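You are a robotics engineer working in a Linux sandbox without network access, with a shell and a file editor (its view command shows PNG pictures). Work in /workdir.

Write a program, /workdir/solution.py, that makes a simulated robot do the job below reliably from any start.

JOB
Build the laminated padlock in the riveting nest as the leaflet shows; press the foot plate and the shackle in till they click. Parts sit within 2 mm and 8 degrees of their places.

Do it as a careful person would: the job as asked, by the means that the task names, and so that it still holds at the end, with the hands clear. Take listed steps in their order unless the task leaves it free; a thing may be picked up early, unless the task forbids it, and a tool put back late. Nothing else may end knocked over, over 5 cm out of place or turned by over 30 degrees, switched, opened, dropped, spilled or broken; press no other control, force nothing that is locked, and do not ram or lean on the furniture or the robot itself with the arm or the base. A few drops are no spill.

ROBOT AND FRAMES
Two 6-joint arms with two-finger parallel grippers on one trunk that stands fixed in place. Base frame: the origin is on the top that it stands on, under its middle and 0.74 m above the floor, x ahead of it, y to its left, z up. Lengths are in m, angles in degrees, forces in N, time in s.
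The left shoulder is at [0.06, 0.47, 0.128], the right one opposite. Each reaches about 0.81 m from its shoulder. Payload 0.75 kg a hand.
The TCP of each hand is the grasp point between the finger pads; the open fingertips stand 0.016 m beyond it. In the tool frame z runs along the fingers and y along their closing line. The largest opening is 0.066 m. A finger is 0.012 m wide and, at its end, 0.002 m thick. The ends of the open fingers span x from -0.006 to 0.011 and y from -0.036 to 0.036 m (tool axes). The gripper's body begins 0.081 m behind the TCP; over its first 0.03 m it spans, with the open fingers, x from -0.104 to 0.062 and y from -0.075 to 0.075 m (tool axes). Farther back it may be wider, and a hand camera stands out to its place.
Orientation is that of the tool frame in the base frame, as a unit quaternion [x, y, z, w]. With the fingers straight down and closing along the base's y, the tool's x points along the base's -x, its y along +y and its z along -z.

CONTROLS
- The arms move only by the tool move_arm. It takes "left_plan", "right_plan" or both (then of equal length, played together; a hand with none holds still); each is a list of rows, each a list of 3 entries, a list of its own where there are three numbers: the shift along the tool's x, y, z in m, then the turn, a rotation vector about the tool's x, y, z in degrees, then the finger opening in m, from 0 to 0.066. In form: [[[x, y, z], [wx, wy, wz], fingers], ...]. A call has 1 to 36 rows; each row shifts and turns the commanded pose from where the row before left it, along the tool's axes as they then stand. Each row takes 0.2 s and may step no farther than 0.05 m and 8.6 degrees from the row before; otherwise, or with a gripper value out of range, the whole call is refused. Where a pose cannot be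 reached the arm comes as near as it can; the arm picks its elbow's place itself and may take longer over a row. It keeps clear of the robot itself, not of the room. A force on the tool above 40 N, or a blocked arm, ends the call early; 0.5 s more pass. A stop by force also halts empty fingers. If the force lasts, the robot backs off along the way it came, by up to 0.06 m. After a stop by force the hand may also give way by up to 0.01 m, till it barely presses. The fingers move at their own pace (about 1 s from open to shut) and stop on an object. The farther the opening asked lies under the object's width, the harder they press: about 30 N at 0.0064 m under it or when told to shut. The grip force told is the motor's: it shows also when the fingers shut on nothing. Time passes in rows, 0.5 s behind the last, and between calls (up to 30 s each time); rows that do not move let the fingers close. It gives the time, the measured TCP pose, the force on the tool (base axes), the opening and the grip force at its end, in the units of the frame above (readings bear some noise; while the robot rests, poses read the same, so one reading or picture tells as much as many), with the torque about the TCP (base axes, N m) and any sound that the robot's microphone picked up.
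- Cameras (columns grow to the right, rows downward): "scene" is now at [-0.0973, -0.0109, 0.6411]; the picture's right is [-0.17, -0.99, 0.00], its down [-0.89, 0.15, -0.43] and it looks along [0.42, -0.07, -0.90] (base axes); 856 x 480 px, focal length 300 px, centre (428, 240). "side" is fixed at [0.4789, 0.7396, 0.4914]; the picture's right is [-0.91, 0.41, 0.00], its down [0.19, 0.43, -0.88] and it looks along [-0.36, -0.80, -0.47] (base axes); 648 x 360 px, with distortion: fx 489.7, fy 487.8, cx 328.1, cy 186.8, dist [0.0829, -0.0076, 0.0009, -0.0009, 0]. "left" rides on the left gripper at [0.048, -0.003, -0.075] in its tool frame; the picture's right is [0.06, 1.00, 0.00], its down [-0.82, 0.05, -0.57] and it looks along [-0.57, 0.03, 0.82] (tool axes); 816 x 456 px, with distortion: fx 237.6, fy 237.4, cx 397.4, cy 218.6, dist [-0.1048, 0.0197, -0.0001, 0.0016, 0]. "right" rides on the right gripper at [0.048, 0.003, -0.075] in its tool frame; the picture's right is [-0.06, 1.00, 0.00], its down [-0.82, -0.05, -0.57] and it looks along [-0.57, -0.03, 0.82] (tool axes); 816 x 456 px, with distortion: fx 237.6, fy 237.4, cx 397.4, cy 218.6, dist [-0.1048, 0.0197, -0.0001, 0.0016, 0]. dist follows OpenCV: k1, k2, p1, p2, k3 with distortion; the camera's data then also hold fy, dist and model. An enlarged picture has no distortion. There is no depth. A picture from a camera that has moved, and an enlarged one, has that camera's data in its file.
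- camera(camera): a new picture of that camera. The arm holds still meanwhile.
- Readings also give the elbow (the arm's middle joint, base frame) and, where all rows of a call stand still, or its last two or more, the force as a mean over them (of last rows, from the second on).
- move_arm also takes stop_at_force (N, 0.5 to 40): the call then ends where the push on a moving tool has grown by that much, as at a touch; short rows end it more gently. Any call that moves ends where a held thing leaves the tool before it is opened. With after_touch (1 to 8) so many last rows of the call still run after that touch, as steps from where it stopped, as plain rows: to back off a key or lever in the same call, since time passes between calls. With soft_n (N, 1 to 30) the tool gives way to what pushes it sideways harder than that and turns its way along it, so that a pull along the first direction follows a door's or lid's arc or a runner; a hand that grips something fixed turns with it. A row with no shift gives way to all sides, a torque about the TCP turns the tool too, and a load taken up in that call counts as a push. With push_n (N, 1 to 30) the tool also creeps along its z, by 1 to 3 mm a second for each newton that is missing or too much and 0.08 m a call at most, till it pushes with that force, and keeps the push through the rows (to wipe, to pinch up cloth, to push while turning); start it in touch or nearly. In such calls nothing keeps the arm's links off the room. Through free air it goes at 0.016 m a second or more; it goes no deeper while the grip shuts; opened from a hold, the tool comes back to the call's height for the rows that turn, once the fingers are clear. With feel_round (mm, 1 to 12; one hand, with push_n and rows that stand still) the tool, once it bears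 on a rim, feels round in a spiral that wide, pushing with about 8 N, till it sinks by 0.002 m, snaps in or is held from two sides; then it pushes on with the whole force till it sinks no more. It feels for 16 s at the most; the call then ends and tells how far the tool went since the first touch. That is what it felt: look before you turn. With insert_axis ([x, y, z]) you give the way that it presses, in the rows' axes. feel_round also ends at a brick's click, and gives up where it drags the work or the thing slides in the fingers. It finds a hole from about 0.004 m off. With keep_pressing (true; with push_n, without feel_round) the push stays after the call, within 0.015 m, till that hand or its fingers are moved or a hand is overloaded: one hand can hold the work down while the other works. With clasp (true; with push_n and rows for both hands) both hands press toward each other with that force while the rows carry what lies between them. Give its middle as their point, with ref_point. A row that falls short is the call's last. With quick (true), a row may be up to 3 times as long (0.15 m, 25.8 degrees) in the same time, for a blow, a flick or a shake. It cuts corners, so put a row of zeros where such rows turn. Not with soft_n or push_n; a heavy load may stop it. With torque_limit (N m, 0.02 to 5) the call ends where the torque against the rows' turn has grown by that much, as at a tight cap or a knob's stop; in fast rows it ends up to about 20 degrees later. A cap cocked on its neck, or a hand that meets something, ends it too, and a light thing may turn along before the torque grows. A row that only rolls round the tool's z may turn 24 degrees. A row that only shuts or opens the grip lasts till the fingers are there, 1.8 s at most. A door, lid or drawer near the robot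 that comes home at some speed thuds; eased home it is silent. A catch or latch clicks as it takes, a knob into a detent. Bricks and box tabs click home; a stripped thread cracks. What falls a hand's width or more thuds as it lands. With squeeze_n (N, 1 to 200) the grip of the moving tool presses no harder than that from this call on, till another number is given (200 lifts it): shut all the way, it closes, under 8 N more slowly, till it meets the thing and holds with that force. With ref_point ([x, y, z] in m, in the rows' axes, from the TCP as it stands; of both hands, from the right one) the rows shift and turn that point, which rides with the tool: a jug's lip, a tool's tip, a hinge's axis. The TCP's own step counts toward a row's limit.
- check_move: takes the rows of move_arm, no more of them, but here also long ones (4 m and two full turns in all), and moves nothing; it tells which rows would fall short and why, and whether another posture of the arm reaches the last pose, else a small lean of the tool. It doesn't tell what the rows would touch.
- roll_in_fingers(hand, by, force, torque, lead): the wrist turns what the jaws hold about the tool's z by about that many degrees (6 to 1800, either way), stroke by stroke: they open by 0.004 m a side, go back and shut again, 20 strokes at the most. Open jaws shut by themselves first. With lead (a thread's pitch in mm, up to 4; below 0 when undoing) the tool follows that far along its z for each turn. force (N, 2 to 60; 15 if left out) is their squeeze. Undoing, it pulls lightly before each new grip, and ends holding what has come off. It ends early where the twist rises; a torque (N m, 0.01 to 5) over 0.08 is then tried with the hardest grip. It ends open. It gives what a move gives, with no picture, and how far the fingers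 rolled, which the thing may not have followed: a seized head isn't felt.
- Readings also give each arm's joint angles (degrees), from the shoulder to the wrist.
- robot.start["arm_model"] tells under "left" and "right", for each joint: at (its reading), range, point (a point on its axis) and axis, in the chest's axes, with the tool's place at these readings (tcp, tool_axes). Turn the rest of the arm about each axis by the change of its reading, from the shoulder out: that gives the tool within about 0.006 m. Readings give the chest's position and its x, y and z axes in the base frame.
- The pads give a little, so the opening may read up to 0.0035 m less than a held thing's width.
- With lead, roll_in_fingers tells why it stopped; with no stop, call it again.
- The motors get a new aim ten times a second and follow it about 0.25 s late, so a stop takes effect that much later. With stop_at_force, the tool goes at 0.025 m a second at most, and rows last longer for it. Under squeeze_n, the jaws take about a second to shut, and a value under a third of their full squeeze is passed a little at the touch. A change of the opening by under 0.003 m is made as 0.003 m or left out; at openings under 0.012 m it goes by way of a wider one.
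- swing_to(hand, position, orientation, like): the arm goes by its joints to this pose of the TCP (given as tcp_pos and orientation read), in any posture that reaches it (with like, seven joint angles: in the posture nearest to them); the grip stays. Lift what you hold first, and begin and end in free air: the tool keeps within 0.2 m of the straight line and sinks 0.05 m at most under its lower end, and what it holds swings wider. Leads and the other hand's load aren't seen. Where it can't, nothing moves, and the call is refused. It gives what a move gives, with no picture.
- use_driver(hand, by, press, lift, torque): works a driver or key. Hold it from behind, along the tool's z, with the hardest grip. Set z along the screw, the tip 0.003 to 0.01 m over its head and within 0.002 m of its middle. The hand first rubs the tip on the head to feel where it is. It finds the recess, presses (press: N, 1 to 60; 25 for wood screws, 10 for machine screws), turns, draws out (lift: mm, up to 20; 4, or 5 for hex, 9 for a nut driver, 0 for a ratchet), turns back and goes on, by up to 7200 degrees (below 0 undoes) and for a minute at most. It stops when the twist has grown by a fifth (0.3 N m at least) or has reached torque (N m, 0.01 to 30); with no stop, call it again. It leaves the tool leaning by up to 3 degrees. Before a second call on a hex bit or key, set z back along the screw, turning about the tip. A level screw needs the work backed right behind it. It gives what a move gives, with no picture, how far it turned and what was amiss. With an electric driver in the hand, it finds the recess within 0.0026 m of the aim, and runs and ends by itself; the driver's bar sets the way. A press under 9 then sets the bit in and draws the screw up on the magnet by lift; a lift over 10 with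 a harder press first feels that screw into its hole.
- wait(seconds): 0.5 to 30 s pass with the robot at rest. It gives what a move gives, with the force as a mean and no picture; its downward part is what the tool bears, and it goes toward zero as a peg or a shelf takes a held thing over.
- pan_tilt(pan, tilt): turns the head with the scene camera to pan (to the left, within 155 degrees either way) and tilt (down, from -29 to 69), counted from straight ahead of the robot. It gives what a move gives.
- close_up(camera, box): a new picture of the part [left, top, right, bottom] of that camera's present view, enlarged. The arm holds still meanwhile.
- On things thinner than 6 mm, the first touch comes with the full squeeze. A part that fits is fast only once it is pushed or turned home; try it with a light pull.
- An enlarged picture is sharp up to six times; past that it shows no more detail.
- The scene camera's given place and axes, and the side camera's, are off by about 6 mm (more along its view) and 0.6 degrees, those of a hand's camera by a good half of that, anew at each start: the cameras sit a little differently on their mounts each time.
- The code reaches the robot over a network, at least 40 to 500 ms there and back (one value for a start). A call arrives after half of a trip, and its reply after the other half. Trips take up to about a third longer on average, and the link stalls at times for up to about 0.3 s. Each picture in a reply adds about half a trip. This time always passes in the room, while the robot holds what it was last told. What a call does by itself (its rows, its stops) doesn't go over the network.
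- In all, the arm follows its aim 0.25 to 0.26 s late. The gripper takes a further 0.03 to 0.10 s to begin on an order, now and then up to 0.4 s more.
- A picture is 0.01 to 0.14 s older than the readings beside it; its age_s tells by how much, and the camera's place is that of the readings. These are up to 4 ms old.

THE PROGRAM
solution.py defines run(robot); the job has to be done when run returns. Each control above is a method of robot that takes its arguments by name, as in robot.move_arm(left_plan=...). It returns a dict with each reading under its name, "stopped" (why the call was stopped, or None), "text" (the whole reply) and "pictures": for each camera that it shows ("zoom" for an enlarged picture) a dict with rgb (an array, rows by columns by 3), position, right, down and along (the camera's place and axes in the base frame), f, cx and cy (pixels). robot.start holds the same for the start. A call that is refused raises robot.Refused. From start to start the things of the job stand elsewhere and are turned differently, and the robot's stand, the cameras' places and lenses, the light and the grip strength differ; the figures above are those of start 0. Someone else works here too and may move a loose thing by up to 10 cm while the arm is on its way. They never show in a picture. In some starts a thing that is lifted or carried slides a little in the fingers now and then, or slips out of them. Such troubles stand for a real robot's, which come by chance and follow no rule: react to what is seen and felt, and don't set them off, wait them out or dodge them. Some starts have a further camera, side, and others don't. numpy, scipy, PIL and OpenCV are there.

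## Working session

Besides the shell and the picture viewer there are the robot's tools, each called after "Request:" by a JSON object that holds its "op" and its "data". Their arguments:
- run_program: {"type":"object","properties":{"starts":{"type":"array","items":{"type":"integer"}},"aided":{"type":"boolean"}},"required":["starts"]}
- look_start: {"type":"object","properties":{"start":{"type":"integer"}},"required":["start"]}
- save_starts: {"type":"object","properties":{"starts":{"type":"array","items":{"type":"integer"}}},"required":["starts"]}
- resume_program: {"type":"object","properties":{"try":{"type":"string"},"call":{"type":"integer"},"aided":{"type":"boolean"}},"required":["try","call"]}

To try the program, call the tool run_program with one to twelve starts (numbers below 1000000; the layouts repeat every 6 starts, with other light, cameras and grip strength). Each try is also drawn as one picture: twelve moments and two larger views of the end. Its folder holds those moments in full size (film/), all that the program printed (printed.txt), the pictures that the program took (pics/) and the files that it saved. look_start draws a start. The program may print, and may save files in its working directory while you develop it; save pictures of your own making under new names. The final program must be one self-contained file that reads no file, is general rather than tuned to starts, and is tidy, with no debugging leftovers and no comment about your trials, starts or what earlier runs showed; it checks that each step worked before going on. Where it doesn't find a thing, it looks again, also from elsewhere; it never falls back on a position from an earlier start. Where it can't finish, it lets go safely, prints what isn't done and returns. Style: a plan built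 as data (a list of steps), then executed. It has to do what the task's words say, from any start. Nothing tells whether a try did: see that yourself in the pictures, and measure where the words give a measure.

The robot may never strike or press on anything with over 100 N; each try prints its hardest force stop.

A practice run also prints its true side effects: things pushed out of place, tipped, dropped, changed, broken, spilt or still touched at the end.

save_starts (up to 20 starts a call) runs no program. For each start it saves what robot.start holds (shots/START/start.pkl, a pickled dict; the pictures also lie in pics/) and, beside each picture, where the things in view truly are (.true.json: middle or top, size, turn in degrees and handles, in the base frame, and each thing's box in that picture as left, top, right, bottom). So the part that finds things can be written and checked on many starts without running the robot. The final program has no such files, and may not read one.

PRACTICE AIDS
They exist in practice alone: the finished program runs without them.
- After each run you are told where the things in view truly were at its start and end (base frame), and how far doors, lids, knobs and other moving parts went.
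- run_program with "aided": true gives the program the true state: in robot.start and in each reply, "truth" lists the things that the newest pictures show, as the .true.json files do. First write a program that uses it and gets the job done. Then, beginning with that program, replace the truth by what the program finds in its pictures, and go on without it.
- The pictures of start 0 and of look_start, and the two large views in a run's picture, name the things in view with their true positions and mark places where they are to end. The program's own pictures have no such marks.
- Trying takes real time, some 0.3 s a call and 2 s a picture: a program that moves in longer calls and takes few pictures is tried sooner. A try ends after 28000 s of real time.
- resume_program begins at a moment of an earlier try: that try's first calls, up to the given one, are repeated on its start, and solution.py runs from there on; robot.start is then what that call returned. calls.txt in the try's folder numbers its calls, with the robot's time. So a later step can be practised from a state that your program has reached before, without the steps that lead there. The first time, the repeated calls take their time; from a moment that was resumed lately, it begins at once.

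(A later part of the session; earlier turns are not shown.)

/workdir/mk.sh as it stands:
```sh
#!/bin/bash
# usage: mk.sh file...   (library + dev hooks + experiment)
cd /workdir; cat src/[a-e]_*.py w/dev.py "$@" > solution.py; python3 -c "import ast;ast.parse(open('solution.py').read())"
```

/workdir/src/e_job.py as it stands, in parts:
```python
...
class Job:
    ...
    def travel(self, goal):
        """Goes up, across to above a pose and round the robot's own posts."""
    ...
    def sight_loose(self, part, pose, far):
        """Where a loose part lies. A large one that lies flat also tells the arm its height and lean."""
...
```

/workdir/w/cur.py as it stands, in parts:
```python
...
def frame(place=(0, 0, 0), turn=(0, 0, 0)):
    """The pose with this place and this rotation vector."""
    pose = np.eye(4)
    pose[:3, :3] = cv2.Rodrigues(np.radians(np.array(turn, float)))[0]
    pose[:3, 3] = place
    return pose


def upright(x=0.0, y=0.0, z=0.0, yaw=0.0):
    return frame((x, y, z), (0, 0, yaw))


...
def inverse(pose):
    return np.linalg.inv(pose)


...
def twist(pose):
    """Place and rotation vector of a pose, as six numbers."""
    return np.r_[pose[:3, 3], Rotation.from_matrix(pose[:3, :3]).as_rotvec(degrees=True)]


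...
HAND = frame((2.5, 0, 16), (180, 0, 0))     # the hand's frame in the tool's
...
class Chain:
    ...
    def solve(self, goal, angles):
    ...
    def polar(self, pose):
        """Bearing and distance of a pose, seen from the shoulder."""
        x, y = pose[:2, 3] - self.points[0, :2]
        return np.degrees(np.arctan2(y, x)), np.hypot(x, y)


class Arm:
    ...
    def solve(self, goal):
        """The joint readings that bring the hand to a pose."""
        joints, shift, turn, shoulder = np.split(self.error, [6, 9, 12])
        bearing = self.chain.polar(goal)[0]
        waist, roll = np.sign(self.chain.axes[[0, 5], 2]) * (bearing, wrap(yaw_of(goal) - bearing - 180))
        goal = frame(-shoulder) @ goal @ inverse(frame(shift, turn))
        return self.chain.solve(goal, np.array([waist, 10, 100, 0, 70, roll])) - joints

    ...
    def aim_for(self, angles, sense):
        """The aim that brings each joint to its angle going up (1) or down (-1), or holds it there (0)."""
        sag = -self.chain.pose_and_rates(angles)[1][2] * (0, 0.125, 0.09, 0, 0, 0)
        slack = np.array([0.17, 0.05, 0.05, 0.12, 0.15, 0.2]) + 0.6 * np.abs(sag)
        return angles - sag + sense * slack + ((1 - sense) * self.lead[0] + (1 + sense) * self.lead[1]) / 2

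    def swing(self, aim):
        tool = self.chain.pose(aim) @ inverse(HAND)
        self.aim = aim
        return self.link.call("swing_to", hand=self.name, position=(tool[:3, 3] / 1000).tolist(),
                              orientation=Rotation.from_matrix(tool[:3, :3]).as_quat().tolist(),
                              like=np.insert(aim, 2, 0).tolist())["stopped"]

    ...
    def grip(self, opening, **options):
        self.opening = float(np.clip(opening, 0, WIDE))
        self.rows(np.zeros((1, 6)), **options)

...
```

Request:
{"op": "run_program", "data": {"starts": [18,19,20,21,22,23,24,25,26,27,28,29]}}

```text
start 18: the program ran to its end; ended at 1644 s after 977 calls; force stops 0; side effects: none; picture: runs/033_start18/film.png
truly, at the start (base frame, m): padlock bumper middle [0.198, 0.226, 0.006], turned 78.0 degrees; bore plate middle [0.025, -0.305, 0.02], turned 175.0 degrees; bore plate middle [0.034, -0.244, 0.02], turned 170.0 degrees; bore plate middle [0.043, -0.182, 0.02], turned 173.0 degrees; bore plate middle [0.052, -0.121, 0.02], turned 169.0 degrees; latch plate middle [0.26, -0.255, 0.02], turned -167.0 degrees; latch plate middle [0.25, -0.193, 0.02], turned -172.0 degrees; latch plate middle [0.24, -0.132, 0.02], turned -169.0 degrees; shackle plate middle [0.229, -0.071, 0.02], turned -173.0 degrees; shackle plate middle [0.219, -0.01, 0.02], turned -167.0 degrees; padlock core middle [0.198, 0.063, 0.011], turned 108.0 degrees; padlock cam middle [0.106, 0.221, 0.006], turned 103.0 degrees; locking dog middle [0.159, 0.305, 0.006], turned 73.0 degrees; locking dog middle [0.028, 0.297, 0.006], turned 60.0 degrees; riveted foot plate middle [0.304, 0.237, 0.022], turned 111.0 degrees; padlock shackle middle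 [0.026, 0.144, 0.043], turned 77.0 degrees
truly, at the end (base frame, m): padlock bumper middle [0.105, 0.005, 0.02], turned 90.0 degrees; bore plate middle [0.036, -0.308, 0.018], turned 172.0 degrees; bore plate middle [0.105, 0.005, 0.022], turned 90.0 degrees; bore plate middle [0.105, 0.005, 0.026], turned 90.0 degrees; bore plate middle [0.105, 0.005, 0.03], turned 90.0 degrees; latch plate middle [0.105, 0.005, 0.038], turned -91.0 degrees; latch plate middle [0.105, 0.005, 0.042], turned -90.0 degrees; latch plate middle [0.12, -0.008, 0.042], turned -106.0 degrees; shackle plate middle [0.229, -0.071, 0.02], turned -173.0 degrees; shackle plate middle [0.219, -0.01, 0.02], turned -167.0 degrees; padlock core middle [0.105, 0.006, 0.031], turned 90.0 degrees; padlock cam middle [0.105, 0.006, 0.042], turned 89.0 degrees; locking dog middle [0.105, -0.005, 0.038], turned 89.0 degrees; locking dog middle [0.105, 0.016, 0.038], turned 89.0 degrees; riveted foot plate middle [0.105, 0.005, 0.038], turned 90.0 degrees; padlock shackle middle [0.026, 0.144, 0.043], turned 77.0 degrees
STOPPED 141 stopped (right hand): the held thing left the tool; the commanded pose is now the measured one
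put bore plate: it slipped out of the fingers
put bore plate: the fingers didn't close on it
put bore plate: it isn't where it was
put bore plate: it isn't where it was
put bore plate: it isn't where it was
STOPPED 501 stopped (right hand): the held thing left the tool; the commanded pose is now the measured one
put latch plate: it slipped out of the fingers
STOPPED 725 stopped (right hand): the held thing left the tool; the commanded pose is now the measured one
put latch plate: it slipped out of the fingers
put latch plate: no latch plate in sight
put latch plate: no latch plate in sight
put latch plate: no latch plate in sight
put latch plate: no latch plate in sight
put latch plate: no latch plate in sight
Not done: put latch plate, put shackle plate, put shackle plate, put shackle, press shackle, clear

start 19: the program ran to its end; ended at 917 s after 669 calls; force stops 0; side effects: none; picture: runs/033_start19/film.png
truly, at the start (base frame, m): padlock bumper middle [0.308, 0.133, 0.006], turned 97.0 degrees; bore plate middle [0.099, -0.313, 0.02], turned -151.0 degrees; bore plate middle [0.072, -0.258, 0.02], turned -156.0 degrees; bore plate middle [0.045, -0.202, 0.02], turned -153.0 degrees; bore plate middle [0.018, -0.146, 0.02], turned -157.0 degrees; latch plate middle [0.214, -0.29, 0.02], turned -172.0 degrees; latch plate middle [0.209, -0.228, 0.02], turned -177.0 degrees; latch plate middle [0.203, -0.166, 0.02], turned -174.0 degrees; shackle plate middle [0.198, -0.105, 0.02], turned -178.0 degrees; shackle plate middle [0.193, -0.043, 0.02], turned -172.0 degrees; padlock core middle [0.09, 0.154, 0.011], turned 92.0 degrees; padlock cam middle [0.212, 0.156, 0.006], turned 120.0 degrees; locking dog middle [0.078,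 0.263, 0.006], turned 59.0 degrees; locking dog middle [0.193, 0.227, 0.006], turned 75.0 degrees; riveted foot plate middle [0.15, 0.253, 0.022], turned 87.0 degrees; padlock shackle middle [-0.002, 0.246, 0.043], turned 111.0 degrees
truly, at the end (base frame, m): padlock bumper middle [0.105, 0.005, 0.02], turned 90.0 degrees; bore plate middle [0.105, 0.005, 0.034], turned -90.0 degrees; bore plate middle [0.105, 0.005, 0.022], turned -90.0 degrees; bore plate middle [0.105, 0.005, 0.026], turned -90.0 degrees; bore plate middle [0.105, 0.005, 0.03], turned -90.0 degrees; latch plate middle [0.105, 0.005, 0.038], turned -90.0 degrees; latch plate middle [0.105, 0.005, 0.042], turned -90.0 degrees; latch plate middle [0.105, 0.005, 0.046], turned -90.0 degrees; shackle plate middle [0.105, 0.005, 0.05], turned -90.0 degrees; shackle plate middle [0.105, 0.005, 0.054], turned -90.0 degrees; padlock core middle [0.105, 0.005, 0.031], turned 90.0 degrees; padlock cam middle [0.105, 0.005, 0.042], turned 90.0 degrees; locking dog middle [0.105, 0.015, 0.042], turned 90.0 degrees; locking dog middle [0.105, -0.006, 0.042], turned 90.0 degrees; riveted foot plate middle [0.105, 0.005, 0.038], turned 90.0 degrees; padlock shackle middle [0.105, 0.005, 0.074], turned 90.0 degrees
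put cam: it isn't where it was
The padlock is built.

start 20: the program ran to its end; ended at 665 s after 577 calls; force stops 0; side effects: none; picture: runs/033_start20/film.png
truly, at the start (base frame, m): padlock bumper middle [0.133, 0.219, 0.006], turned 98.0 degrees; bore plate middle [0.064, -0.29, 0.02], turned -175.0 degrees; bore plate middle [0.062, -0.228, 0.02], turned 180.0 degrees; bore plate middle [0.06, -0.166, 0.02], turned -177.0 degrees; bore plate middle [0.058, -0.104, 0.02], turned 179.0 degrees; latch plate middle [0.297, -0.214, 0.02], turned -168.0 degrees; latch plate middle [0.287, -0.152, 0.02], turned -173.0 degrees; latch plate middle [0.277, -0.091, 0.02], turned -170.0 degrees; shackle plate middle [0.267, -0.03, 0.02], turned -174.0 degrees; shackle plate middle [0.257, 0.031, 0.02], turned -168.0 degrees; padlock core middle [0.26, 0.101, 0.011], turned 120.0 degrees; padlock cam middle [0.259, 0.23, 0.006], turned 105.0 degrees; locking dog middle [0.178, 0.323, 0.006], turned 46.0 degrees; locking dog middle [0.258, 0.306, 0.006], turned 121.0 degrees; riveted foot plate middle [0.345, 0.295, 0.022], turned 101.0 degrees; padlock shackle middle [0.003, 0.201, 0.043], turned 74.0 degrees
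truly, at the end (base frame, m): padlock bumper middle [0.155, 0.055, 0.02], turned 90.0 degrees; bore plate middle [0.155, 0.055, 0.022], turned -90.0 degrees; bore plate middle [0.155, 0.055, 0.026], turned -90.0 degrees; bore plate middle [0.155, 0.054, 0.03], turned -90.0 degrees; bore plate middle [0.155, 0.055, 0.034], turned 90.0 degrees; latch plate middle [0.155, 0.054, 0.038], turned -90.0 degrees; latch plate middle [0.155, 0.054, 0.042], turned -90.0 degrees; latch plate middle [0.155, 0.054, 0.046], turned -90.0 degrees; shackle plate middle [0.155, 0.055, 0.05], turned -90.0 degrees; shackle plate middle [0.155, 0.055, 0.054], turned -90.0 degrees; padlock core middle [0.155, 0.054, 0.031], turned 90.0 degrees; padlock cam middle [0.155, 0.055, 0.042], turned 90.0 degrees; locking dog middle [0.155, 0.044, 0.042], turned 90.0 degrees; locking dog middle [0.155, 0.065, 0.042], turned 90.0 degrees; riveted foot plate middle [0.155, 0.055, 0.038], turned 90.0 degrees; padlock shackle middle [0.155, 0.055, 0.074], turned 90.0 degrees
put foot plate: it isn't where it was
The padlock is built.

start 21: the program ran to its end; ended at 741 s after 716 calls; force stops 0; side effects: none; picture: runs/033_start21/film.png
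truly, at the start (base frame, m): padlock bumper middle [0.082, -0.101, 0.006], turned -102.0 degrees; bore plate middle [0.325, 0.226, 0.02], turned -2.0 degrees; bore plate middle [0.32, 0.164, 0.02], turned -7.0 degrees; bore plate middle [0.315, 0.102, 0.02], turned -4.0 degrees; bore plate middle [0.31, 0.04, 0.02], turned -8.0 degrees; latch plate middle [0.072, 0.332, 0.02], turned 0.0 degrees; latch plate middle [0.069, 0.27, 0.02], turned -5.0 degrees; latch plate middle [0.066, 0.208, 0.02], turned -2.0 degrees; shackle plate middle [0.063, 0.146, 0.02], turned -6.0 degrees; shackle plate middle [0.06, 0.084, 0.02], turned 0.0 degrees; padlock core middle [0.234, -0.131, 0.011], turned -106.0 degrees; padlock cam middle [0.272, -0.147, 0.006], turned -55.0 degrees; locking dog middle [0.114, -0.248, 0.006], turned -97.0 degrees; locking dog middle [0.155, -0.39, 0.006], turned -50.0 degrees; riveted foot plate middle [0.097, -0.315, 0.022], turned -62.0 degrees; padlock shackle middle [0.265, -0.286, 0.043], turned -112.0 degrees
truly, at the end (base frame, m): padlock bumper middle [0.195, -0.005, 0.02], turned -90.0 degrees; bore plate middle [0.195, -0.005, 0.022], turned -90.0 degrees; bore plate middle [0.195, -0.005, 0.026], turned -90.0 degrees; bore plate middle [0.195, -0.005, 0.03], turned -90.0 degrees; bore plate middle [0.195, -0.005, 0.034], turned -90.0 degrees; latch plate middle [0.195, -0.005, 0.046], turned 90.0 degrees; latch plate middle [0.195, -0.005, 0.038], turned -90.0 degrees; latch plate middle [0.195, -0.005, 0.042], turned -90.0 degrees; shackle plate middle [0.195, -0.005, 0.05], turned -90.0 degrees; shackle plate middle [0.195, -0.004, 0.054], turned 90.0 degrees; padlock core middle [0.195, -0.005, 0.031], turned -90.0 degrees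; padlock cam middle [0.195, -0.005, 0.042], turned -90.0 degrees; locking dog middle [0.195, 0.006, 0.042], turned -90.0 degrees; riveted foot plate middle [0.195, -0.005, 0.038], turned -90.0 degrees; padlock shackle middle [0.195, -0.005, 0.074], turned -90.0 degrees; shackle stand middle [0.265, -0.287, 0.012], turned -112.0 degrees
put shackle: it isn't where it was
The padlock is built.

start 22: the program ran to its end; ended at 1071 s after 768 calls; force stops 0; side effects: none; picture: runs/033_start22/film.png
truly, at the start (base frame, m): padlock bumper middle [0.178, 0.21, 0.006], turned 103.0 degrees; bore plate middle [0.093, -0.311, 0.02], turned -143.0 degrees; bore plate middle [0.059, -0.26, 0.02], turned -148.0 degrees; bore plate middle [0.024, -0.208, 0.02], turned -145.0 degrees; bore plate middle [-0.01, -0.157, 0.02], turned -149.0 degrees; latch plate middle [0.193, -0.344, 0.02], turned 162.0 degrees; latch plate middle [0.215, -0.286, 0.02], turned 157.0 degrees; latch plate middle [0.238, -0.228, 0.02], turned 160.0 degrees; shackle plate middle [0.26, -0.171, 0.02], turned 156.0 degrees; shackle plate middle [0.283, -0.113, 0.02], turned 162.0 degrees; padlock core middle [0.108, 0.18, 0.011], turned 121.0 degrees; padlock cam middle [0.066, 0.114, 0.006], turned 118.0 degrees; locking dog middle [0.049, 0.288, 0.006], turned 70.0 degrees; locking dog middle [-0.013, 0.369, 0.006], turned 106.0 degrees; riveted foot plate middle [0.226, 0.299, 0.022], turned 87.0 degrees; padlock shackle middle [0.017, 0.197, 0.043], turned 76.0 degrees
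truly, at the end (base frame, m): padlock bumper middle [0.105, 0.005, 0.02], turned 89.0 degrees; bore plate middle [0.105, 0.005, 0.022], turned -90.0 degrees; bore plate middle [0.105, 0.005, 0.026], turned -90.0 degrees; bore plate middle [0.105, 0.006, 0.03], turned -90.0 degrees; bore plate middle [0.105, 0.005, 0.034], turned -90.0 degrees; latch plate middle [0.105, 0.006, 0.038], turned -91.0 degrees; latch plate middle [0.215, -0.286, 0.02], turned 157.0 degrees; latch plate middle [0.238, -0.228, 0.02], turned 160.0 degrees; shackle plate middle [0.26, -0.171, 0.02], turned 156.0 degrees; shackle plate middle [0.283, -0.113, 0.02], turned 162.0 degrees; padlock core middle [0.105, 0.006, 0.031], turned 90.0 degrees; padlock cam middle [0.105, 0.005, 0.042], turned 90.0 degrees; locking dog middle [0.105, 0.017, 0.042], turned 89.0 degrees; locking dog middle [-0.013, 0.369, 0.006], turned 106.0 degrees; riveted foot plate middle [0.105, 0.005, 0.038], turned 89.0 degrees; padlock shackle middle [0.017, 0.197, 0.043], turned 76.0 degrees
put dog: none is in reach
put dog: none is in reach
put dog: none is in reach
put dog: none is in reach
put dog: none is in reach
put dog: none is in reach
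Not done: put dog, put latch plate, put latch plate, put shackle plate, put shackle plate, put shackle, press shackle, clear

start 23: the program ran to its end; ended at 944 s after 604 calls; force stops 0; side effects: none; picture: runs/033_start23/film.png
truly, at the start (base frame, m): padlock bumper middle [0.299, 0.078, 0.006], turned 116.0 degrees; bore plate middle [0.014, -0.298, 0.02], turned 176.0 degrees; bore plate middle [0.021, -0.237, 0.02], turned 171.0 degrees; bore plate middle [0.028, -0.175, 0.02], turned 174.0 degrees; bore plate middle [0.036, -0.114, 0.02], turned 170.0 degrees; latch plate middle [0.29, -0.409, 0.02], turned -162.0 degrees; latch plate middle [0.274, -0.349, 0.02], turned -167.0 degrees; latch plate middle [0.258, -0.289, 0.02], turned -164.0 degrees; shackle plate middle [0.242, -0.229, 0.02], turned -168.0 degrees; shackle plate middle [0.227, -0.169, 0.02], turned -162.0 degrees; padlock core middle [-0.008, 0.168, 0.011], turned 61.0 degrees; padlock cam middle [0.21, 0.226, 0.006], turned 115.0 degrees; locking dog middle [0.151, 0.258, 0.006], turned 72.0 degrees; locking dog middle [-0.024, 0.249, 0.006], turned 114.0 degrees; riveted foot plate middle [0.278, 0.182, 0.022], turned 70.0 degrees; padlock shackle middle [0.047, 0.278, 0.043], turned 96.0 degrees
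truly, at the end (base frame, m): padlock bumper middle [0.105, 0.005, 0.02], turned 90.0 degrees; bore plate middle [0.105, 0.005, 0.022], turned 90.0 degrees; bore plate middle [0.105, 0.005, 0.026], turned 90.0 degrees; bore plate middle [0.105, 0.005, 0.03], turned 90.0 degrees; bore plate middle [0.105, 0.005, 0.034], turned -90.0 degrees; latch plate middle [0.105, 0.005, 0.038], turned -90.0 degrees; latch plate middle [0.106, 0.005, 0.042], turned -90.0 degrees; latch plate middle [0.105, 0.005, 0.046], turned -90.0 degrees; shackle plate middle [0.105, 0.005, 0.05], turned -90.0 degrees; shackle plate middle [0.105, 0.004, 0.054], turned -90.0 degrees; padlock core middle [0.105, 0.005, 0.031], turned 89.0 degrees; padlock cam middle [0.105, 0.005, 0.042], turned 89.0 degrees; locking dog middle [0.105, 0.015, 0.042], turned 90.0 degrees; riveted foot plate middle [0.105, 0.005, 0.038], turned 90.0 degrees; padlock shackle middle [0.105, 0.005, 0.074], turned 90.0 degrees; long plate rest middle [0.258, -0.289, 0.009], turned 105.0 degrees
STOPPED 234 stopped (right hand): the held thing left the tool; the commanded pose is now the measured one
put bore plate: it slipped out of the fingers
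STOPPED 278 stopped (right hand): the held thing left the tool; the commanded pose is now the measured one
put bore plate: it slipped out of the fingers
The padlock is built.

start 24: the program ran to its end; ended at 877 s after 626 calls; force stops 0; side effects: none; picture: runs/033_start24/film.png
truly, at the start (base frame, m): padlock bumper middle [0.198, 0.227, 0.006], turned 78.0 degrees; bore plate middle [0.025, -0.305, 0.02], turned 175.0 degrees; bore plate middle [0.034, -0.244, 0.02], turned 170.0 degrees; bore plate middle [0.043, -0.182, 0.02], turned 173.0 degrees; bore plate middle [0.052, -0.121, 0.02], turned 169.0 degrees; latch plate middle [0.26, -0.254, 0.02], turned -167.0 degrees; latch plate middle [0.25, -0.193, 0.02], turned -172.0 degrees; latch plate middle [0.24, -0.132, 0.02], turned -169.0 degrees; shackle plate middle [0.229, -0.071, 0.02], turned -173.0 degrees; shackle plate middle [0.219, -0.01, 0.02], turned -167.0 degrees; padlock core middle [0.198, 0.064, 0.011], turned 108.0 degrees; padlock cam middle [0.106, 0.221, 0.006], turned 103.0 degrees; locking dog middle [0.159, 0.305, 0.006], turned 73.0 degrees; locking dog middle [0.028, 0.297, 0.006], turned 61.0 degrees; riveted foot plate middle [0.304, 0.237, 0.022], turned 111.0 degrees; padlock shackle middle [0.025, 0.144, 0.043], turned 77.0 degrees
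truly, at the end (base frame, m): padlock bumper middle [0.105, 0.005, 0.02], turned 90.0 degrees; bore plate middle [0.105, 0.005, 0.034], turned -90.0 degrees; bore plate middle [0.105, 0.005, 0.022], turned 90.0 degrees; bore plate middle [0.105, 0.005, 0.026], turned 90.0 degrees; bore plate middle [0.105, 0.005, 0.03], turned 90.0 degrees; latch plate middle [0.105, 0.004, 0.038], turned -90.0 degrees; latch plate middle [0.105, 0.005, 0.042], turned -90.0 degrees; latch plate middle [0.105, 0.004, 0.046], turned -90.0 degrees; shackle plate middle [0.105, 0.004, 0.05], turned -90.0 degrees; shackle plate middle [0.105, 0.004, 0.054], turned -90.0 degrees; padlock core middle [0.105, 0.005, 0.031], turned 90.0 degrees; padlock cam middle [0.105, 0.005, 0.042], turned 90.0 degrees; locking dog middle [0.105, -0.006, 0.042], turned 90.0 degrees; locking dog middle [0.105, 0.015, 0.042], turned 90.0 degrees; riveted foot plate middle [0.105, 0.005, 0.038], turned 90.0 degrees; padlock shackle middle [0.105, 0.005, 0.074], turned 90.0 degrees
STOPPED 147 stopped (right hand): the held thing left the tool; the commanded pose is now the measured one
put bore plate: it slipped out of the fingers
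The padlock is built.

start 25: the program ran to its end; ended at 727 s after 619 calls; force stops 0; side effects: none; picture: runs/033_start25/film.png
truly, at the start (base frame, m): padlock bumper middle [0.308, 0.133, 0.006], turned 97.0 degrees; bore plate middle [0.099, -0.313, 0.02], turned -151.0 degrees; bore plate middle [0.072, -0.258, 0.02], turned -156.0 degrees; bore plate middle [0.045, -0.202, 0.02], turned -153.0 degrees; bore plate middle [0.018, -0.146, 0.02], turned -157.0 degrees; latch plate middle [0.214, -0.29, 0.02], turned -172.0 degrees; latch plate middle [0.209, -0.228, 0.02], turned -177.0 degrees; latch plate middle [0.203, -0.167, 0.02], turned -174.0 degrees; shackle plate middle [0.198, -0.105, 0.02], turned -178.0 degrees; shackle plate middle [0.193, -0.043, 0.02], turned -172.0 degrees; padlock core middle [0.09, 0.154, 0.011], turned 92.0 degrees; padlock cam middle [0.212, 0.156, 0.006], turned 120.0 degrees; locking dog middle [0.078, 0.263, 0.006], turned 59.0 degrees; locking dog middle [0.193, 0.227, 0.006], turned 75.0 degrees; riveted foot plate middle [0.15, 0.253, 0.022], turned 87.0 degrees; padlock shackle middle [-0.002, 0.246, 0.043], turned 111.0 degrees
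truly, at the end (base frame, m): padlock bumper middle [0.105, 0.005, 0.02], turned 90.0 degrees; bore plate middle [0.105, 0.005, 0.034], turned -90.0 degrees; bore plate middle [0.105, 0.004, 0.022], turned -90.0 degrees; bore plate middle [0.105, 0.004, 0.026], turned -90.0 degrees; bore plate middle [0.105, 0.005, 0.03], turned -91.0 degrees; latch plate middle [0.105, 0.005, 0.038], turned -90.0 degrees; latch plate middle [0.106, 0.005, 0.042], turned -90.0 degrees; latch plate middle [0.105, 0.005, 0.046], turned -90.0 degrees; shackle plate middle [0.105, 0.004, 0.05], turned -90.0 degrees; shackle plate middle [0.105, 0.004, 0.054], turned -90.0 degrees; padlock core middle [0.105, 0.005, 0.031], turned 90.0 degrees; padlock cam middle [0.105, 0.005, 0.042], turned 90.0 degrees; locking dog middle [0.105, 0.015, 0.042], turned 90.0 degrees; locking dog middle [0.105, -0.006, 0.042], turned 90.0 degrees; riveted foot plate middle [0.105, 0.005, 0.038], turned 90.0 degrees; padlock shackle middle [0.105, 0.005, 0.074], turned 90.0 degrees
The padlock is built.

start 26: the program ran to its end; ended at 704 s after 518 calls; force stops 0; side effects: none; picture: runs/033_start26/film.png
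truly, at the start (base frame, m): padlock bumper middle [0.133, 0.219, 0.006], turned 98.0 degrees; bore plate middle [0.064, -0.29, 0.02], turned -175.0 degrees; bore plate middle [0.062, -0.228, 0.02], turned 180.0 degrees; bore plate middle [0.06, -0.166, 0.02], turned -177.0 degrees; bore plate middle [0.058, -0.104, 0.02], turned 179.0 degrees; latch plate middle [0.297, -0.214, 0.02], turned -168.0 degrees; latch plate middle [0.287, -0.152, 0.02], turned -173.0 degrees; latch plate middle [0.277, -0.091, 0.02], turned -170.0 degrees; shackle plate middle [0.267, -0.03, 0.02], turned -174.0 degrees; shackle plate middle [0.257, 0.031, 0.02], turned -168.0 degrees; padlock core middle [0.26, 0.101, 0.011], turned 120.0 degrees; padlock cam middle [0.259, 0.23, 0.006], turned 105.0 degrees; locking dog middle [0.177, 0.323, 0.006], turned 46.0 degrees; locking dog middle [0.258, 0.306, 0.006], turned 121.0 degrees; riveted foot plate middle [0.344, 0.296, 0.022], turned 101.0 degrees; padlock shackle middle [0.003, 0.201, 0.043], turned 74.0 degrees
truly, at the end (base frame, m): padlock bumper middle [0.155, 0.055, 0.02], turned 90.0 degrees; bore plate middle [0.155, 0.055, 0.022], turned -90.0 degrees; bore plate middle [0.155, 0.056, 0.026], turned -90.0 degrees; bore plate middle [0.155, 0.056, 0.03], turned -90.0 degrees; bore plate middle [0.155, 0.056, 0.034], turned 90.0 degrees; latch plate middle [0.155, 0.056, 0.038], turned -90.0 degrees; latch plate middle [0.287, -0.152, 0.02], turned -173.0 degrees; latch plate middle [0.277, -0.091, 0.02], turned -170.0 degrees; shackle plate middle [0.267, -0.03, 0.02], turned -174.0 degrees; shackle plate middle [0.257, 0.031, 0.02], turned -168.0 degrees; padlock core middle [0.155, 0.056, 0.031], turned 90.0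 degrees; padlock cam middle [0.155, 0.055, 0.042], turned 90.0 degrees; locking dog middle [0.177, 0.323, 0.006], turned 46.0 degrees; locking dog middle [0.155, 0.067, 0.042], turned 90.0 degrees; riveted foot plate middle [0.155, 0.055, 0.038], turned 90.0 degrees; padlock shackle middle [0.003, 0.201, 0.043], turned 74.0 degrees
put foot plate: it isn't where it was
put dog: it isn't where it was
put dog: it isn't where it was
put dog: it isn't where it was
put dog: it isn't where it was
put dog: it isn't where it was
put dog: it isn't where it was
Not done: put dog, put latch plate, put latch plate, put shackle plate, put shackle plate, put shackle, press shackle, clear

start 27: the program ran to its end; ended at 1076 s after 821 calls; force stops 0; side effects: none; picture: runs/033_start27/film.png
truly, at the start (base frame, m): padlock bumper middle [0.082, -0.101, 0.006], turned -102.0 degrees; bore plate middle [0.325, 0.225, 0.02], turned -2.0 degrees; bore plate middle [0.32, 0.164, 0.02], turned -7.0 degrees; bore plate middle [0.315, 0.102, 0.02], turned -4.0 degrees; bore plate middle [0.31, 0.04, 0.02], turned -8.0 degrees; latch plate middle [0.072, 0.332, 0.02], turned 0.0 degrees; latch plate middle [0.069, 0.27, 0.02], turned -5.0 degrees; latch plate middle [0.066, 0.208, 0.02], turned -2.0 degrees; shackle plate middle [0.063, 0.146, 0.02], turned -6.0 degrees; shackle plate middle [0.06, 0.084, 0.02], turned 0.0 degrees; padlock core middle [0.234, -0.131, 0.011], turned -106.0 degrees; padlock cam middle [0.272, -0.147, 0.006], turned -55.0 degrees; locking dog middle [0.114, -0.248, 0.006], turned -97.0 degrees; locking dog middle [0.155, -0.39, 0.006], turned -50.0 degrees; riveted foot plate middle [0.097, -0.315, 0.022], turned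 -62.0 degrees; padlock shackle middle [0.265, -0.286, 0.043], turned -112.0 degrees
truly, at the end (base frame, m): padlock bumper middle [0.195, -0.005, 0.02], turned -90.0 degrees; bore plate middle [0.195, -0.005, 0.022], turned -90.0 degrees; bore plate middle [0.195, -0.006, 0.026], turned -90.0 degrees; bore plate middle [0.195, -0.006, 0.03], turned -90.0 degrees; bore plate middle [0.195, -0.006, 0.034], turned -90.0 degrees; latch plate middle [0.072, 0.332, 0.02], turned 0.0 degrees; latch plate middle [0.195, -0.006, 0.038], turned -90.0 degrees; latch plate middle [0.066, 0.208, 0.02], turned -2.0 degrees; shackle plate middle [0.063, 0.146, 0.02], turned -6.0 degrees; shackle plate middle [0.06, 0.084, 0.02], turned 0.0 degrees; padlock core middle [0.195, -0.006, 0.031], turned -90.0 degrees; padlock cam middle [0.195, -0.006, 0.042], turned -90.0 degrees; locking dog middle [0.194, 0.005, 0.042], turned -90.0 degrees; locking dog middle [0.155, -0.39, 0.006], turned -50.0 degrees; riveted foot plate middle [0.195, -0.005, 0.038], turned -90.0 degrees; padlock shackle middle [0.265, -0.286, 0.043], turned -112.0 degrees
put dog: none is in reach
put dog: none is in reach
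put dog: none is in reach
put dog: none is in reach
put dog: none is in reach
put dog: none is in reach
Not done: put dog, put latch plate, put latch plate, put shackle plate, put shackle plate, put shackle, press shackle, clear

start 28: the program ran to its end; ended at 813 s after 771 calls; force stops 0; side effects: none; picture: runs/033_start28/film.png
truly, at the start (base frame, m): padlock bumper middle [0.178, 0.21, 0.006], turned 103.0 degrees; bore plate middle [0.093, -0.311, 0.02], turned -143.0 degrees; bore plate middle [0.059, -0.26, 0.02], turned -148.0 degrees; bore plate middle [0.024, -0.208, 0.02], turned -145.0 degrees; bore plate middle [-0.01, -0.157, 0.02], turned -149.0 degrees; latch plate middle [0.192, -0.344, 0.02], turned 162.0 degrees; latch plate middle [0.215, -0.286, 0.02], turned 157.0 degrees; latch plate middle [0.238, -0.228, 0.02], turned 160.0 degrees; shackle plate middle [0.26, -0.171, 0.02], turned 156.0 degrees; shackle plate middle [0.283, -0.113, 0.02], turned 162.0 degrees; padlock core middle [0.108, 0.18, 0.011], turned 121.0 degrees; padlock cam middle [0.066, 0.113, 0.006], turned 118.0 degrees; locking dog middle [0.049, 0.288, 0.006], turned 70.0 degrees; locking dog middle [-0.013, 0.369, 0.006], turned 106.0 degrees; riveted foot plate middle [0.227, 0.299, 0.022], turned 87.0 degrees; padlock shackle middle [0.018, 0.197, 0.043], turned 76.0 degrees
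truly, at the end (base frame, m): padlock bumper middle [0.105, 0.005, 0.02], turned 90.0 degrees; bore plate middle [0.105, 0.005, 0.022], turned -90.0 degrees; bore plate middle [0.105, 0.005, 0.026], turned -90.0 degrees; bore plate middle [0.105, 0.006, 0.03], turned -90.0 degrees; bore plate middle [0.105, 0.006, 0.034], turned -90.0 degrees; latch plate middle [0.105, 0.006, 0.038], turned -90.0 degrees; latch plate middle [0.215, -0.286, 0.02], turned 157.0 degrees; latch plate middle [0.238, -0.228, 0.02], turned 160.0 degrees; shackle plate middle [0.26, -0.171, 0.02], turned 156.0 degrees; shackle plate middle [0.283, -0.113, 0.02], turned 162.0 degrees; padlock core middle [0.105, 0.005, 0.031], turned 90.0 degrees; padlock cam middle [0.106, 0.005, 0.042], turned 90.0 degrees; locking dog middle [0.105, 0.017, 0.042], turned 90.0 degrees; locking dog middle [-0.013, 0.369, 0.006], turned 106.0 degrees; riveted foot plate middle [0.105, 0.005, 0.038], turned 90.0 degrees; padlock shackle middle [0.018, 0.197, 0.043], turned 76.0 degrees
STOPPED 69 stopped (left hand): the held thing left the tool; the commanded pose is now the measured one
put foot plate: it slipped out of the fingers
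put dog: none is in reach
put dog: none is in reach
put dog: none is in reach
put dog: none is in reach
put dog: none is in reach
put dog: none is in reach
Not done: put dog, put latch plate, put latch plate, put shackle plate, put shackle plate, put shackle, press shackle, clear

start 29: the program ran to its end; ended at 395 s after 266 calls; force stops 0; side effects: none; picture: runs/033_start29/film.png
truly, at the start (base frame, m): padlock bumper middle [0.299, 0.078, 0.006], turned 116.0 degrees; bore plate middle [0.014, -0.298, 0.02], turned 176.0 degrees; bore plate middle [0.021, -0.237, 0.02], turned 171.0 degrees; bore plate middle [0.028, -0.175, 0.02], turned 174.0 degrees; bore plate middle [0.036, -0.114, 0.02], turned 170.0 degrees; latch plate middle [0.29, -0.409, 0.02], turned -162.0 degrees; latch plate middle [0.274, -0.349, 0.02], turned -167.0 degrees; latch plate middle [0.258, -0.289, 0.02], turned -164.0 degrees; shackle plate middle [0.242, -0.229, 0.02], turned -168.0 degrees; shackle plate middle [0.227, -0.169, 0.02], turned -162.0 degrees; padlock core middle [-0.008, 0.168, 0.011], turned 61.0 degrees; padlock cam middle [0.21, 0.226, 0.006], turned 115.0 degrees; locking dog middle [0.151, 0.258, 0.006], turned 72.0 degrees; locking dog middle [-0.024, 0.249, 0.006], turned 114.0 degrees; riveted foot plate middle [0.278, 0.182, 0.022], turned 70.0 degrees; padlock shackle middle [0.047, 0.278, 0.043], turned 96.0 degrees
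truly, at the end (base frame, m): padlock bumper middle [0.105, 0.005, 0.02], turned 90.0 degrees; bore plate middle [0.306, -0.467, 0.002], turned 2.0 degrees; bore plate middle [0.021, -0.237, 0.02], turned 171.0 degrees; bore plate middle [0.028, -0.175, 0.02], turned 174.0 degrees; bore plate middle [0.036, -0.114, 0.02], turned 170.0 degrees; latch plate middle [0.29, -0.409, 0.02], turned -162.0 degrees; latch plate middle [0.274, -0.349, 0.02], turned -167.0 degrees; latch plate middle [0.258, -0.289, 0.02], turned -164.0 degrees; shackle plate middle [0.242, -0.229, 0.02], turned -168.0 degrees; shackle plate middle [0.227, -0.169, 0.02], turned -162.0 degrees; padlock core middle [-0.008, 0.168, 0.011], turned 61.0 degrees; padlock cam middle [0.21, 0.226, 0.006], turned 115.0 degrees; locking dog middle [0.151, 0.258, 0.006], turned 72.0 degrees; locking dog middle [-0.024, 0.249, 0.006], turned 114.0 degrees; riveted foot plate middle [0.105, 0.005, 0.038], turned 90.0 degrees; padlock shackle middle [0.047, 0.278, 0.043], turned 96.0 degrees
put bore plate: it isn't where it was
put bore plate: it isn't where it was
put bore plate: it isn't where it was
put bore plate: it isn't where it was
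put bore plate: it isn't where it was
put bore plate: it doesn't go down
Not done: put bore plate, put bore plate, put core, put bore plate, put bore plate, put latch plate, put cam, put dog, put dog, put latch plate, put latch plate, put shackle plate, put shackle plate, put shackle, press shackle, clear
```

```bash
cd /workdir && for s in 22 27; do echo == $s; awk '/STEP 13/{p=1} p' runs/033_start$s/trace.txt | cut -c1-120 | head -24; done; echo == 21;  awk '/STEP 13/{p=1} /STEP 14/{p=0} p' runs/033_start21/trace.txt | cut -c1-120 | head -24
```

```text
== 22
364 STEP 13 put dog 36.5 t=501 cpu=46
364 TAKE left dog [ -5.2 360.2] r128 roll-129 lean35 side11 w 14 False room 7
369   sight_loose dog 0.78 [-0.4 -0.3 -0.3  0.  -0.1 -1.6]
369 REFUSED swing_to it found no way there; nothing moved
369 TAKE left dog [ -5.2 360.2] r127 roll49 lean25 side-11 w 14 False room 3
372   sight_loose dog 0.62 [-0.5  0.4 -0.3  0.   0.  -1.6]
372 REFUSED swing_to it found no way there; nothing moved
372 TAKE left dog [ -5.2 360.2] r127 roll-46 lean25 side11 w 8 False room 6
375   sight_loose dog 0.62 [ 0.5 -0.2 -0.2  0.  -0.  -1.5]
375 REFUSED swing_to it found no way there; nothing moved
375 TAKE left dog [ -5.2 360.2] r128 roll-133 lean32 side0 w 14 False room 2
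379   sight_loose dog 0.80 [ 0.1 -0.5 -0.2  0.1 -0.2  1.1]
379 REFUSED swing_to it found no way there; nothing moved
379 TAKE left dog [ -5.2 360.2] r127 roll132 lean35 side-11 w 8 False room 8
382   sight_loose dog 0.63 [-0.  -0.1 -0.2  0.  -0.  -1.6]
382 REFUSED swing_to it found no way there; nothing moved
382 TAKE left dog [ -5.2 360.2] r127 roll-47 lean35 side11 w 8 False room 9
385   sight_loose dog 0.69 [-0.3 -0.4 -0.2  0.1  0.  -1.4]
385 REFUSED swing_to it found no way there; nothing moved
385 TAKE left dog [ -5.2 360.2] r127 roll46 lean21 side0 w 14 False room 0
388   sight_loose dog 0.73 [ 0.   0.3 -0.2 -0.   0.  -0.9]
388 REFUSED swing_to it found no way there; nothing moved
388 TAKE left dog [ -5.2 360.2] r127 roll-45 lean18 side11 w 8 False room 1
391   sight_loose dog 0.70 [-0.3 -0.6 -0.2 -0.  -0.1 -1.4]
== 27
352 STEP 13 put dog 36.5 t=467 cpu=44
352 TAKE right dog [ 144.5 -377.2] r125 roll-8 lean0 side0 w 8 False room 0
356   sight_loose dog 0.77 [-0.3 -0.1 -0.1  0.  -0.  -1.8]
356 REFUSED swing_to it found no way there; nothing moved
356 TAKE right dog [ 144.5 -377.2] r125 roll-7 lean18 side-11 w 8 False room 0
359   sight_loose dog 0.70 [ 0.3 -0.6 -0.   0.   0.  -0.8]
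361   sight_loose dog 0.81 [-0.1  0.2 -0.3 -0.1 -0.   1.1]
363 REFUSED swing_to it found no way there; nothing moved
363 TAKE right dog [ 144.5 -377.2] r125 roll-8 lean14 side0 w 8 False room -1
367   sight_loose dog 0.77 [-0.1 -0.4 -0.3  0.  -0.  -1.7]
369   sight_loose dog 0.80 [-0.2 -0.3  0.  -0.1 -0.1 -3.1]
370 REFUSED swing_to it found no way there; nothing moved
370 TAKE right dog [ 144.5 -377.2] r125 roll-10 lean18 side11 w 8 False room -0
374   sight_loose dog 0.74 [-0.1 -0.3 -0.4 -0.  -0.  -1.6]
376   sight_loose dog 0.76 [ 0.3  0.1  0.6  0.2 -0.1  0.5]
377 REFUSED swing_to it found no way there; nothing moved
377 TAKE right dog [ 144.5 -377.2] r125 roll81 lean14 side0 w 14 False room -2
381   sight_loose dog 0.70 [-0.   0.  -0.1 -0.1  0.  -2.2]
381 REFUSED swing_to it found no way there; nothing moved
381 TAKE right dog [ 144.5 -377.2] r125 roll-99 lean14 side0 w 14 False room -2
384   sight_loose dog 0.73 [-0.1 -0.2  0.1  0.  -0.1 -2.3]
384 REFUSED swing_to it found no way there; nothing moved
384 TAKE right dog [ 144.5 -377.2] r125 roll-99 lean21 side0 w 14 False room -5
387   sight_loose dog 0.72 [-0.2 -0.4  0.1  0.1 -0.1  0.2]
== 21
352 STEP 13 put dog 36.5 t=367 cpu=46
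352 TAKE right dog [ 151.9 -413.9] r107 roll-85 lean25 side11 w 14 False room 1
356   sight_loose dog 0.76 [-0.2 -0.3 -0.5  0.  -0.1 -0.1]
356 REFUSED swing_to it found no way there; nothing moved
356 TAKE right dog [ 151.9 -413.9] r107 roll95 lean25 side-11 w 14 False room -0
359   sight_loose dog 0.80 [-0.6  0.3 -0.1 -0.   0.1  1.3]
359 REFUSED swing_to it found no way there; nothing moved
359 TAKE right dog [ 151.9 -413.9] r107 roll94 lean35 side-11 w 14 False room -0
362   sight_loose dog 0.84 [-0.4  0.1  0.1  0.   0.1 -1.4]
362 REFUSED swing_to it found no way there; nothing moved
362 TAKE right dog [ 151.9 -413.9] r107 roll7 lean14 side0 w 8 False room -2
365   sight_loose dog 0.76 [ 0.4  0.1  0.   0.  -0.1 -0.6]
367   sight_loose dog 0.74 [ 0.2  0.3  0.4 -0.1 -0.3  1. ]
368 REFUSED swing_to it found no way there; nothing moved
368 TAKE right dog [ 151.9 -413.9] r107 roll96 lean18 side-11 w 14 False room -1
372   sight_loose dog 0.78 [-0.1  0.5 -0.3 -0.1  0.1  0.9]
372 REFUSED swing_to it found no way there; nothing moved
372 TAKE right dog [ 151.9 -413.9] r107 roll-84 lean18 side11 w 14 False room -2
375   sight_loose dog 0.77 [-0.5  0.  -0.6  0.  -0.  -0.2]
375 REFUSED swing_to it found no way there; nothing moved
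375 TAKE right dog [ 151.9 -413.9] r107 roll-86 lean35 side11 w 14 False room -1
378   sight_loose dog 0.67 [-0.1 -0.5  0.2 -0.1 -0.1 -2. ]
378 REFUSED swing_to it found no way there; nothing moved
378 TAKE right dog [ 151.9 -413.9] r107 roll6 lean18 side11 w 8 False room -4
```

```bash
cd /workdir && cat > w/x34.py <<'E'
RESUME[0]=('033_start22',13)
def run(robot):
    job=Job(robot);arm=job.arm
    out=[]
    sh=arm.chain.points[0,:2]
    def at(r,z,b,lean,roll=0): return upright(sh[0]+r*np.cos(np.radians(b)),sh[1]+r*np.sin(np.radians(b)),z,b+180+roll)@frame(turn=(0,-lean,0))
    part=[p for p in job.loose if p.kind=='dog'][0]
    job.travel(at(125,0,-126,22))
    pose=job.sight_loose(part,part.pose,True)
    b,d=arm.chain.polar(pose)
    q=arm.solve(at(d,7,b,22));aim=arm.aim_for(q,np.array([0,1,1,0,0,0]))
    out.append(str((arm.error,b,d,'reading',arm.chain.polar(arm.chain.pose(q)),twist(arm.chain.pose(q)),'aim',arm.chain.polar(arm.chain.pose(aim)),twist(arm.chain.pose(aim)))))
    arm.error[:]=0
    def chk(aim,o):
        st=twist(HAND@inverse(arm.chain.pose(arm.aim))@arm.chain.pose(aim)@inverse(HAND))
        return 'no clear' not in robot.check_move(left_plan=[[(st[:3]/1000).tolist(),st[3:].tolist(),o/1000]])['text']
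    def sw(aim,o):
        try: arm.swing(aim);return True
        except robot.Refused: return False
    for b,z in ((-90,25),(-90,10),(-112,10),(-126,10)):
      for o in (26,66):
        arm.swing(arm.solve(at(170,60,b,20)));arm.grip(o)
        for lean in (0,14,22,33):
          res=[]
          for f in (chk,sw) if b==-90 and z==25 else (chk,):
            lo,hi=85,165
            for _ in range(6):
                m=(lo+hi)/2
                if f(arm.solve(at(m,z,b,lean)),o): hi=m
                else: lo=m
            res.append(hi)
            if f is sw: arm.swing(arm.solve(at(170,60,b,20)))
          out.append('b%d z%d open%d lean%d %s'%(b,z,o,lean,res))
    open('chk.txt','w').write('\n'.join(out))
E
./mk.sh w/x34.py
```

```text
(no output)
```

Request:
{"op": "resume_program", "data": {"try": "033_start22", "call": 364}}

```text
start 22: the program ran to its end; ended at 648 s after 268 calls; force stops 0; side effects: none; picture: runs/034_start22/film.png
truly, at the start (base frame, m): padlock bumper middle [0.178, 0.21, 0.006], turned 103.0 degrees; bore plate middle [0.093, -0.311, 0.02], turned -143.0 degrees; bore plate middle [0.059, -0.26, 0.02], turned -148.0 degrees; bore plate middle [0.024, -0.208, 0.02], turned -145.0 degrees; bore plate middle [-0.01, -0.157, 0.02], turned -149.0 degrees; latch plate middle [0.193, -0.344, 0.02], turned 162.0 degrees; latch plate middle [0.215, -0.286, 0.02], turned 157.0 degrees; latch plate middle [0.238, -0.228, 0.02], turned 160.0 degrees; shackle plate middle [0.26, -0.171, 0.02], turned 156.0 degrees; shackle plate middle [0.283, -0.113, 0.02], turned 162.0 degrees; padlock core middle [0.108, 0.18, 0.011], turned 121.0 degrees; padlock cam middle [0.066, 0.114, 0.006], turned 118.0 degrees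; locking dog middle [0.049, 0.288, 0.006], turned 70.0 degrees; locking dog middle [-0.013, 0.369, 0.006], turned 106.0 degrees; riveted foot plate middle [0.226, 0.299, 0.022], turned 87.0 degrees; padlock shackle middle [0.017, 0.197, 0.043], turned 76.0 degrees
truly, at the end (base frame, m): padlock bumper middle [0.105, 0.005, 0.02], turned 89.0 degrees; bore plate middle [0.105, 0.005, 0.022], turned -90.0 degrees; bore plate middle [0.105, 0.005, 0.026], turned -90.0 degrees; bore plate middle [0.105, 0.006, 0.03], turned -90.0 degrees; bore plate middle [0.105, 0.005, 0.034], turned -90.0 degrees; latch plate middle [0.105, 0.006, 0.038], turned -91.0 degrees; latch plate middle [0.215, -0.286, 0.02], turned 157.0 degrees; latch plate middle [0.238, -0.228, 0.02], turned 160.0 degrees; shackle plate middle [0.26, -0.171, 0.02], turned 156.0 degrees; shackle plate middle [0.283, -0.113, 0.02], turned 162.0 degrees; padlock core middle [0.105, 0.006, 0.031], turned 90.0 degrees; padlock cam middle [0.105, 0.005, 0.042], turned 90.0 degrees; locking dog middle [0.105, 0.017, 0.042], turned 89.0 degrees; locking dog middle [-0.013, 0.369, 0.006], turned 106.0 degrees; riveted foot plate middle [0.105, 0.005, 0.038], turned 89.0 degrees; padlock shackle middle [0.017, 0.197, 0.043], turned 76.0 degrees
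restored clock 501.4 501.7
STOPPED 401 stopped (left hand): the arm was blocked (hand on the robot's body); the commanded pose is now the measured one
STOPPED 402 stopped (left hand): the arm was blocked (hand on the robot's body); the commanded pose is now the measured one
STOPPED 403 stopped (left hand): the arm was blocked (hand on the robot's body); the commanded pose is now the measured one
```

```bash
cd /workdir && cat runs/034_start22/chk.txt
```

```text
(array([ 0.1, -0.2,  0.1, -3.5,  0.7,  0.1,  0.1,  0.1, -0.3,  0.1, -0.2,  0. ,  7. , -7. , -1.3]), np.float64(-124.10123809147532), np.float64(129.05565123951098), 'reading', (np.float64(-133.36436378344467), np.float64(131.9266642950864)), array([-30.4, 374.2,   7.7,  13. , -18.3,  57.4]), 'aim', (np.float64(-133.35380692222424), np.float64(131.03825018620475)), array([-29.8, 374.8,   7.2,  13.1, -18.5,  57.3]))
b-90 z25 open26 lean0 [133.75, 136.25]
b-90 z25 open26 lean14 [116.25, 118.75]
b-90 z25 open26 lean22 [115.0, 116.25]
b-90 z25 open26 lean33 [113.75, 115.0]
b-90 z25 open66 lean0 [130.0, 132.5]
b-90 z25 open66 lean14 [113.75, 116.25]
b-90 z25 open66 lean22 [113.75, 106.25]
b-90 z25 open66 lean33 [112.5, 113.75]
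b-90 z10 open26 lean0 [136.25]
b-90 z10 open26 lean14 [118.75]
b-90 z10 open26 lean22 [112.5]
b-90 z10 open26 lean33 [108.75]
b-90 z10 open66 lean0 [132.5]
b-90 z10 open66 lean14 [116.25]
b-90 z10 open66 lean22 [110.0]
b-90 z10 open66 lean33 [106.25]
b-112 z10 open26 lean0 [137.5]
b-112 z10 open26 lean14 [120.0]
b-112 z10 open26 lean22 [116.25]
b-112 z10 open26 lean33 [111.25]
b-112 z10 open66 lean0 [127.5]
b-112 z10 open66 lean14 [112.5]
b-112 z10 open66 lean22 [108.75]
b-112 z10 open66 lean33 [105.0]
b-126 z10 open26 lean0 [137.5]
b-126 z10 open26 lean14 [121.25]
b-126 z10 open26 lean22 [116.25]
b-126 z10 open26 lean33 [111.25]
b-126 z10 open66 lean0 [137.5]
b-126 z10 open66 lean14 [120.0]
b-126 z10 open66 lean22 [110.0]
b-126 z10 open66 lean33 [106.25]
```

```bash
cd /workdir && echo == 26; awk '/STEP 13/{p=1} p' runs/033_start26/trace.txt | cut -c1-170 | head -16; echo == 29; awk '/STEP 5/{p=1} p' runs/033_start29/trace.txt | cut -c1-170 | head -60 | awk 'NR<22 || /TAKE|SETBACK/'
```

```text
== 26
400 STEP 13 put dog 36.5 t=517 cpu=61
400 TAKE left dog [239.1  64.5] r443 roll-17 lean14 side0 w 8 False room -0
404   sight_loose dog 0.46 [-0.4 -0.6  0.1  0.  -0.  -3.1]
404 SETBACK it isn't where it was
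412   view_nest nest 0.91 [ 0.3 -0.1 -0.  -0.   0.  -0.1]
412   inspect dog 0.64 [ 0.5  0.2  2.6 -0.3  0.3 -0.1]
412   tint 0.27
423   survey nest(160,67,89) late(292,-140,6) shle(7,213,73) late(282,-79,10) shte(273,-17,6) shte(263,43,12) doog(239,64,10)
423 TAKE left dog [239.1  64.6] r443 roll-13 lean14 side0 w 8 False room 0
426   sight_loose dog 0.45 [-0.1  0.5 -0.   0.  -0.  -1.2]
426 SETBACK it isn't where it was
434   view_nest nest 0.92 [ 0.4  0.2 -0.2 -0.   0.  -0. ]
434   inspect dog 0.65 [ 0.5  0.2  2.7 -0.2  0.1 -0.1]
434   tint 0.29
445   survey nest(160,67,89) late(292,-140,6) shle(7,213,73) shte(273,-17,6) late(282,-79,10) shte(263,43,12) doog(239,64,10)
445 TAKE left dog [239.1  64.6] r443 roll-13 lean14 side0 w 8 False room 0
== 29
93 STEP 5 put bore plate 20.5 t=115 cpu=26
95 TAKE right bore plate [  13.3 -302.9] r173 roll70 lean0 side0 w 32 True room 6
98   sight_loose bore plate 0.69 [-0.6  0.6 -2.9 -0.1 -0.4 -0.4]
98   sight_loose bore plate 0.41 [-0.8 -0.8  1.3  0.1  0.2 -1. ]
100   sight_loose bore plate 0.37 [-1.4 -0.3 -0.4 -0.1 -0.   0.9]
100 SETBACK it isn't where it was
109   view_nest nest 0.84 [-0.8  0.4  0.2 -0.   0.  -0.1]
109   inspect bore plate 0.53 [-0.1 -0.1  2.6  0.   1.  -0.1]
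120   survey nest(107,2,89) bote(37,-117,170) bote(29,-178,174) late(259,-295,15) bote(21,-241,171) shte(228,-174,17) late(274,-355,12) bote(13,-302,176) shte(243,-234,11
120 TAKE right bore plate [  13.3 -303. ] r173 roll70 lean0 side0 w 32 True room 6
123   sight_loose bore plate 0.72 [-0.   0.1 -1.3  0.1 -0.6 -0.3]
123   sight_loose bore plate 0.33 [0.1 1.3 0.4 0.  0.  0.1]
125   sight_loose bore plate 0.36 [ 0.5  0.5  0.3  0.  -0.5  0.6]
125 SETBACK it isn't where it was
134   view_nest nest 0.84 [-0.5  0.3  0.1  0.   0.  -0.1]
134   inspect bore plate 0.55 [-0.1 -0.1  2.6  0.   1.  -0.2]
145   survey nest(107,2,89) bote(37,-117,170) bote(29,-178,174) late(259,-295,15) bote(21,-241,171) shte(228,-174,17) late(274,-355,12) shte(243,-234,11) bote(13,-302,176
145 TAKE right bore plate [  13.3 -303. ] r173 roll70 lean0 side0 w 32 True room 6
148   sight_loose bore plate 0.74 [-0.7  0.  -1.2  0.1 -0.8 -0.2]
148   sight_loose bore plate 0.32 [0.2 1.2 0.6 0.  0.1 0.1]
150   sight_loose bore plate 0.52 [-1.7 -0.5  1.  -0.3  0.5  0.6]
150 SETBACK it isn't where it was
170 TAKE right bore plate [  13.3 -303. ] r173 roll70 lean0 side0 w 32 True room 6
175 SETBACK it isn't where it was
195 TAKE right bore plate [  13.3 -303. ] r173 roll70 lean0 side0 w 32 True room 6
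200 SETBACK it isn't where it was
220 TAKE right bore plate [  13.3 -302.9] r173 roll70 lean0 side0 w 32 True room 6
```

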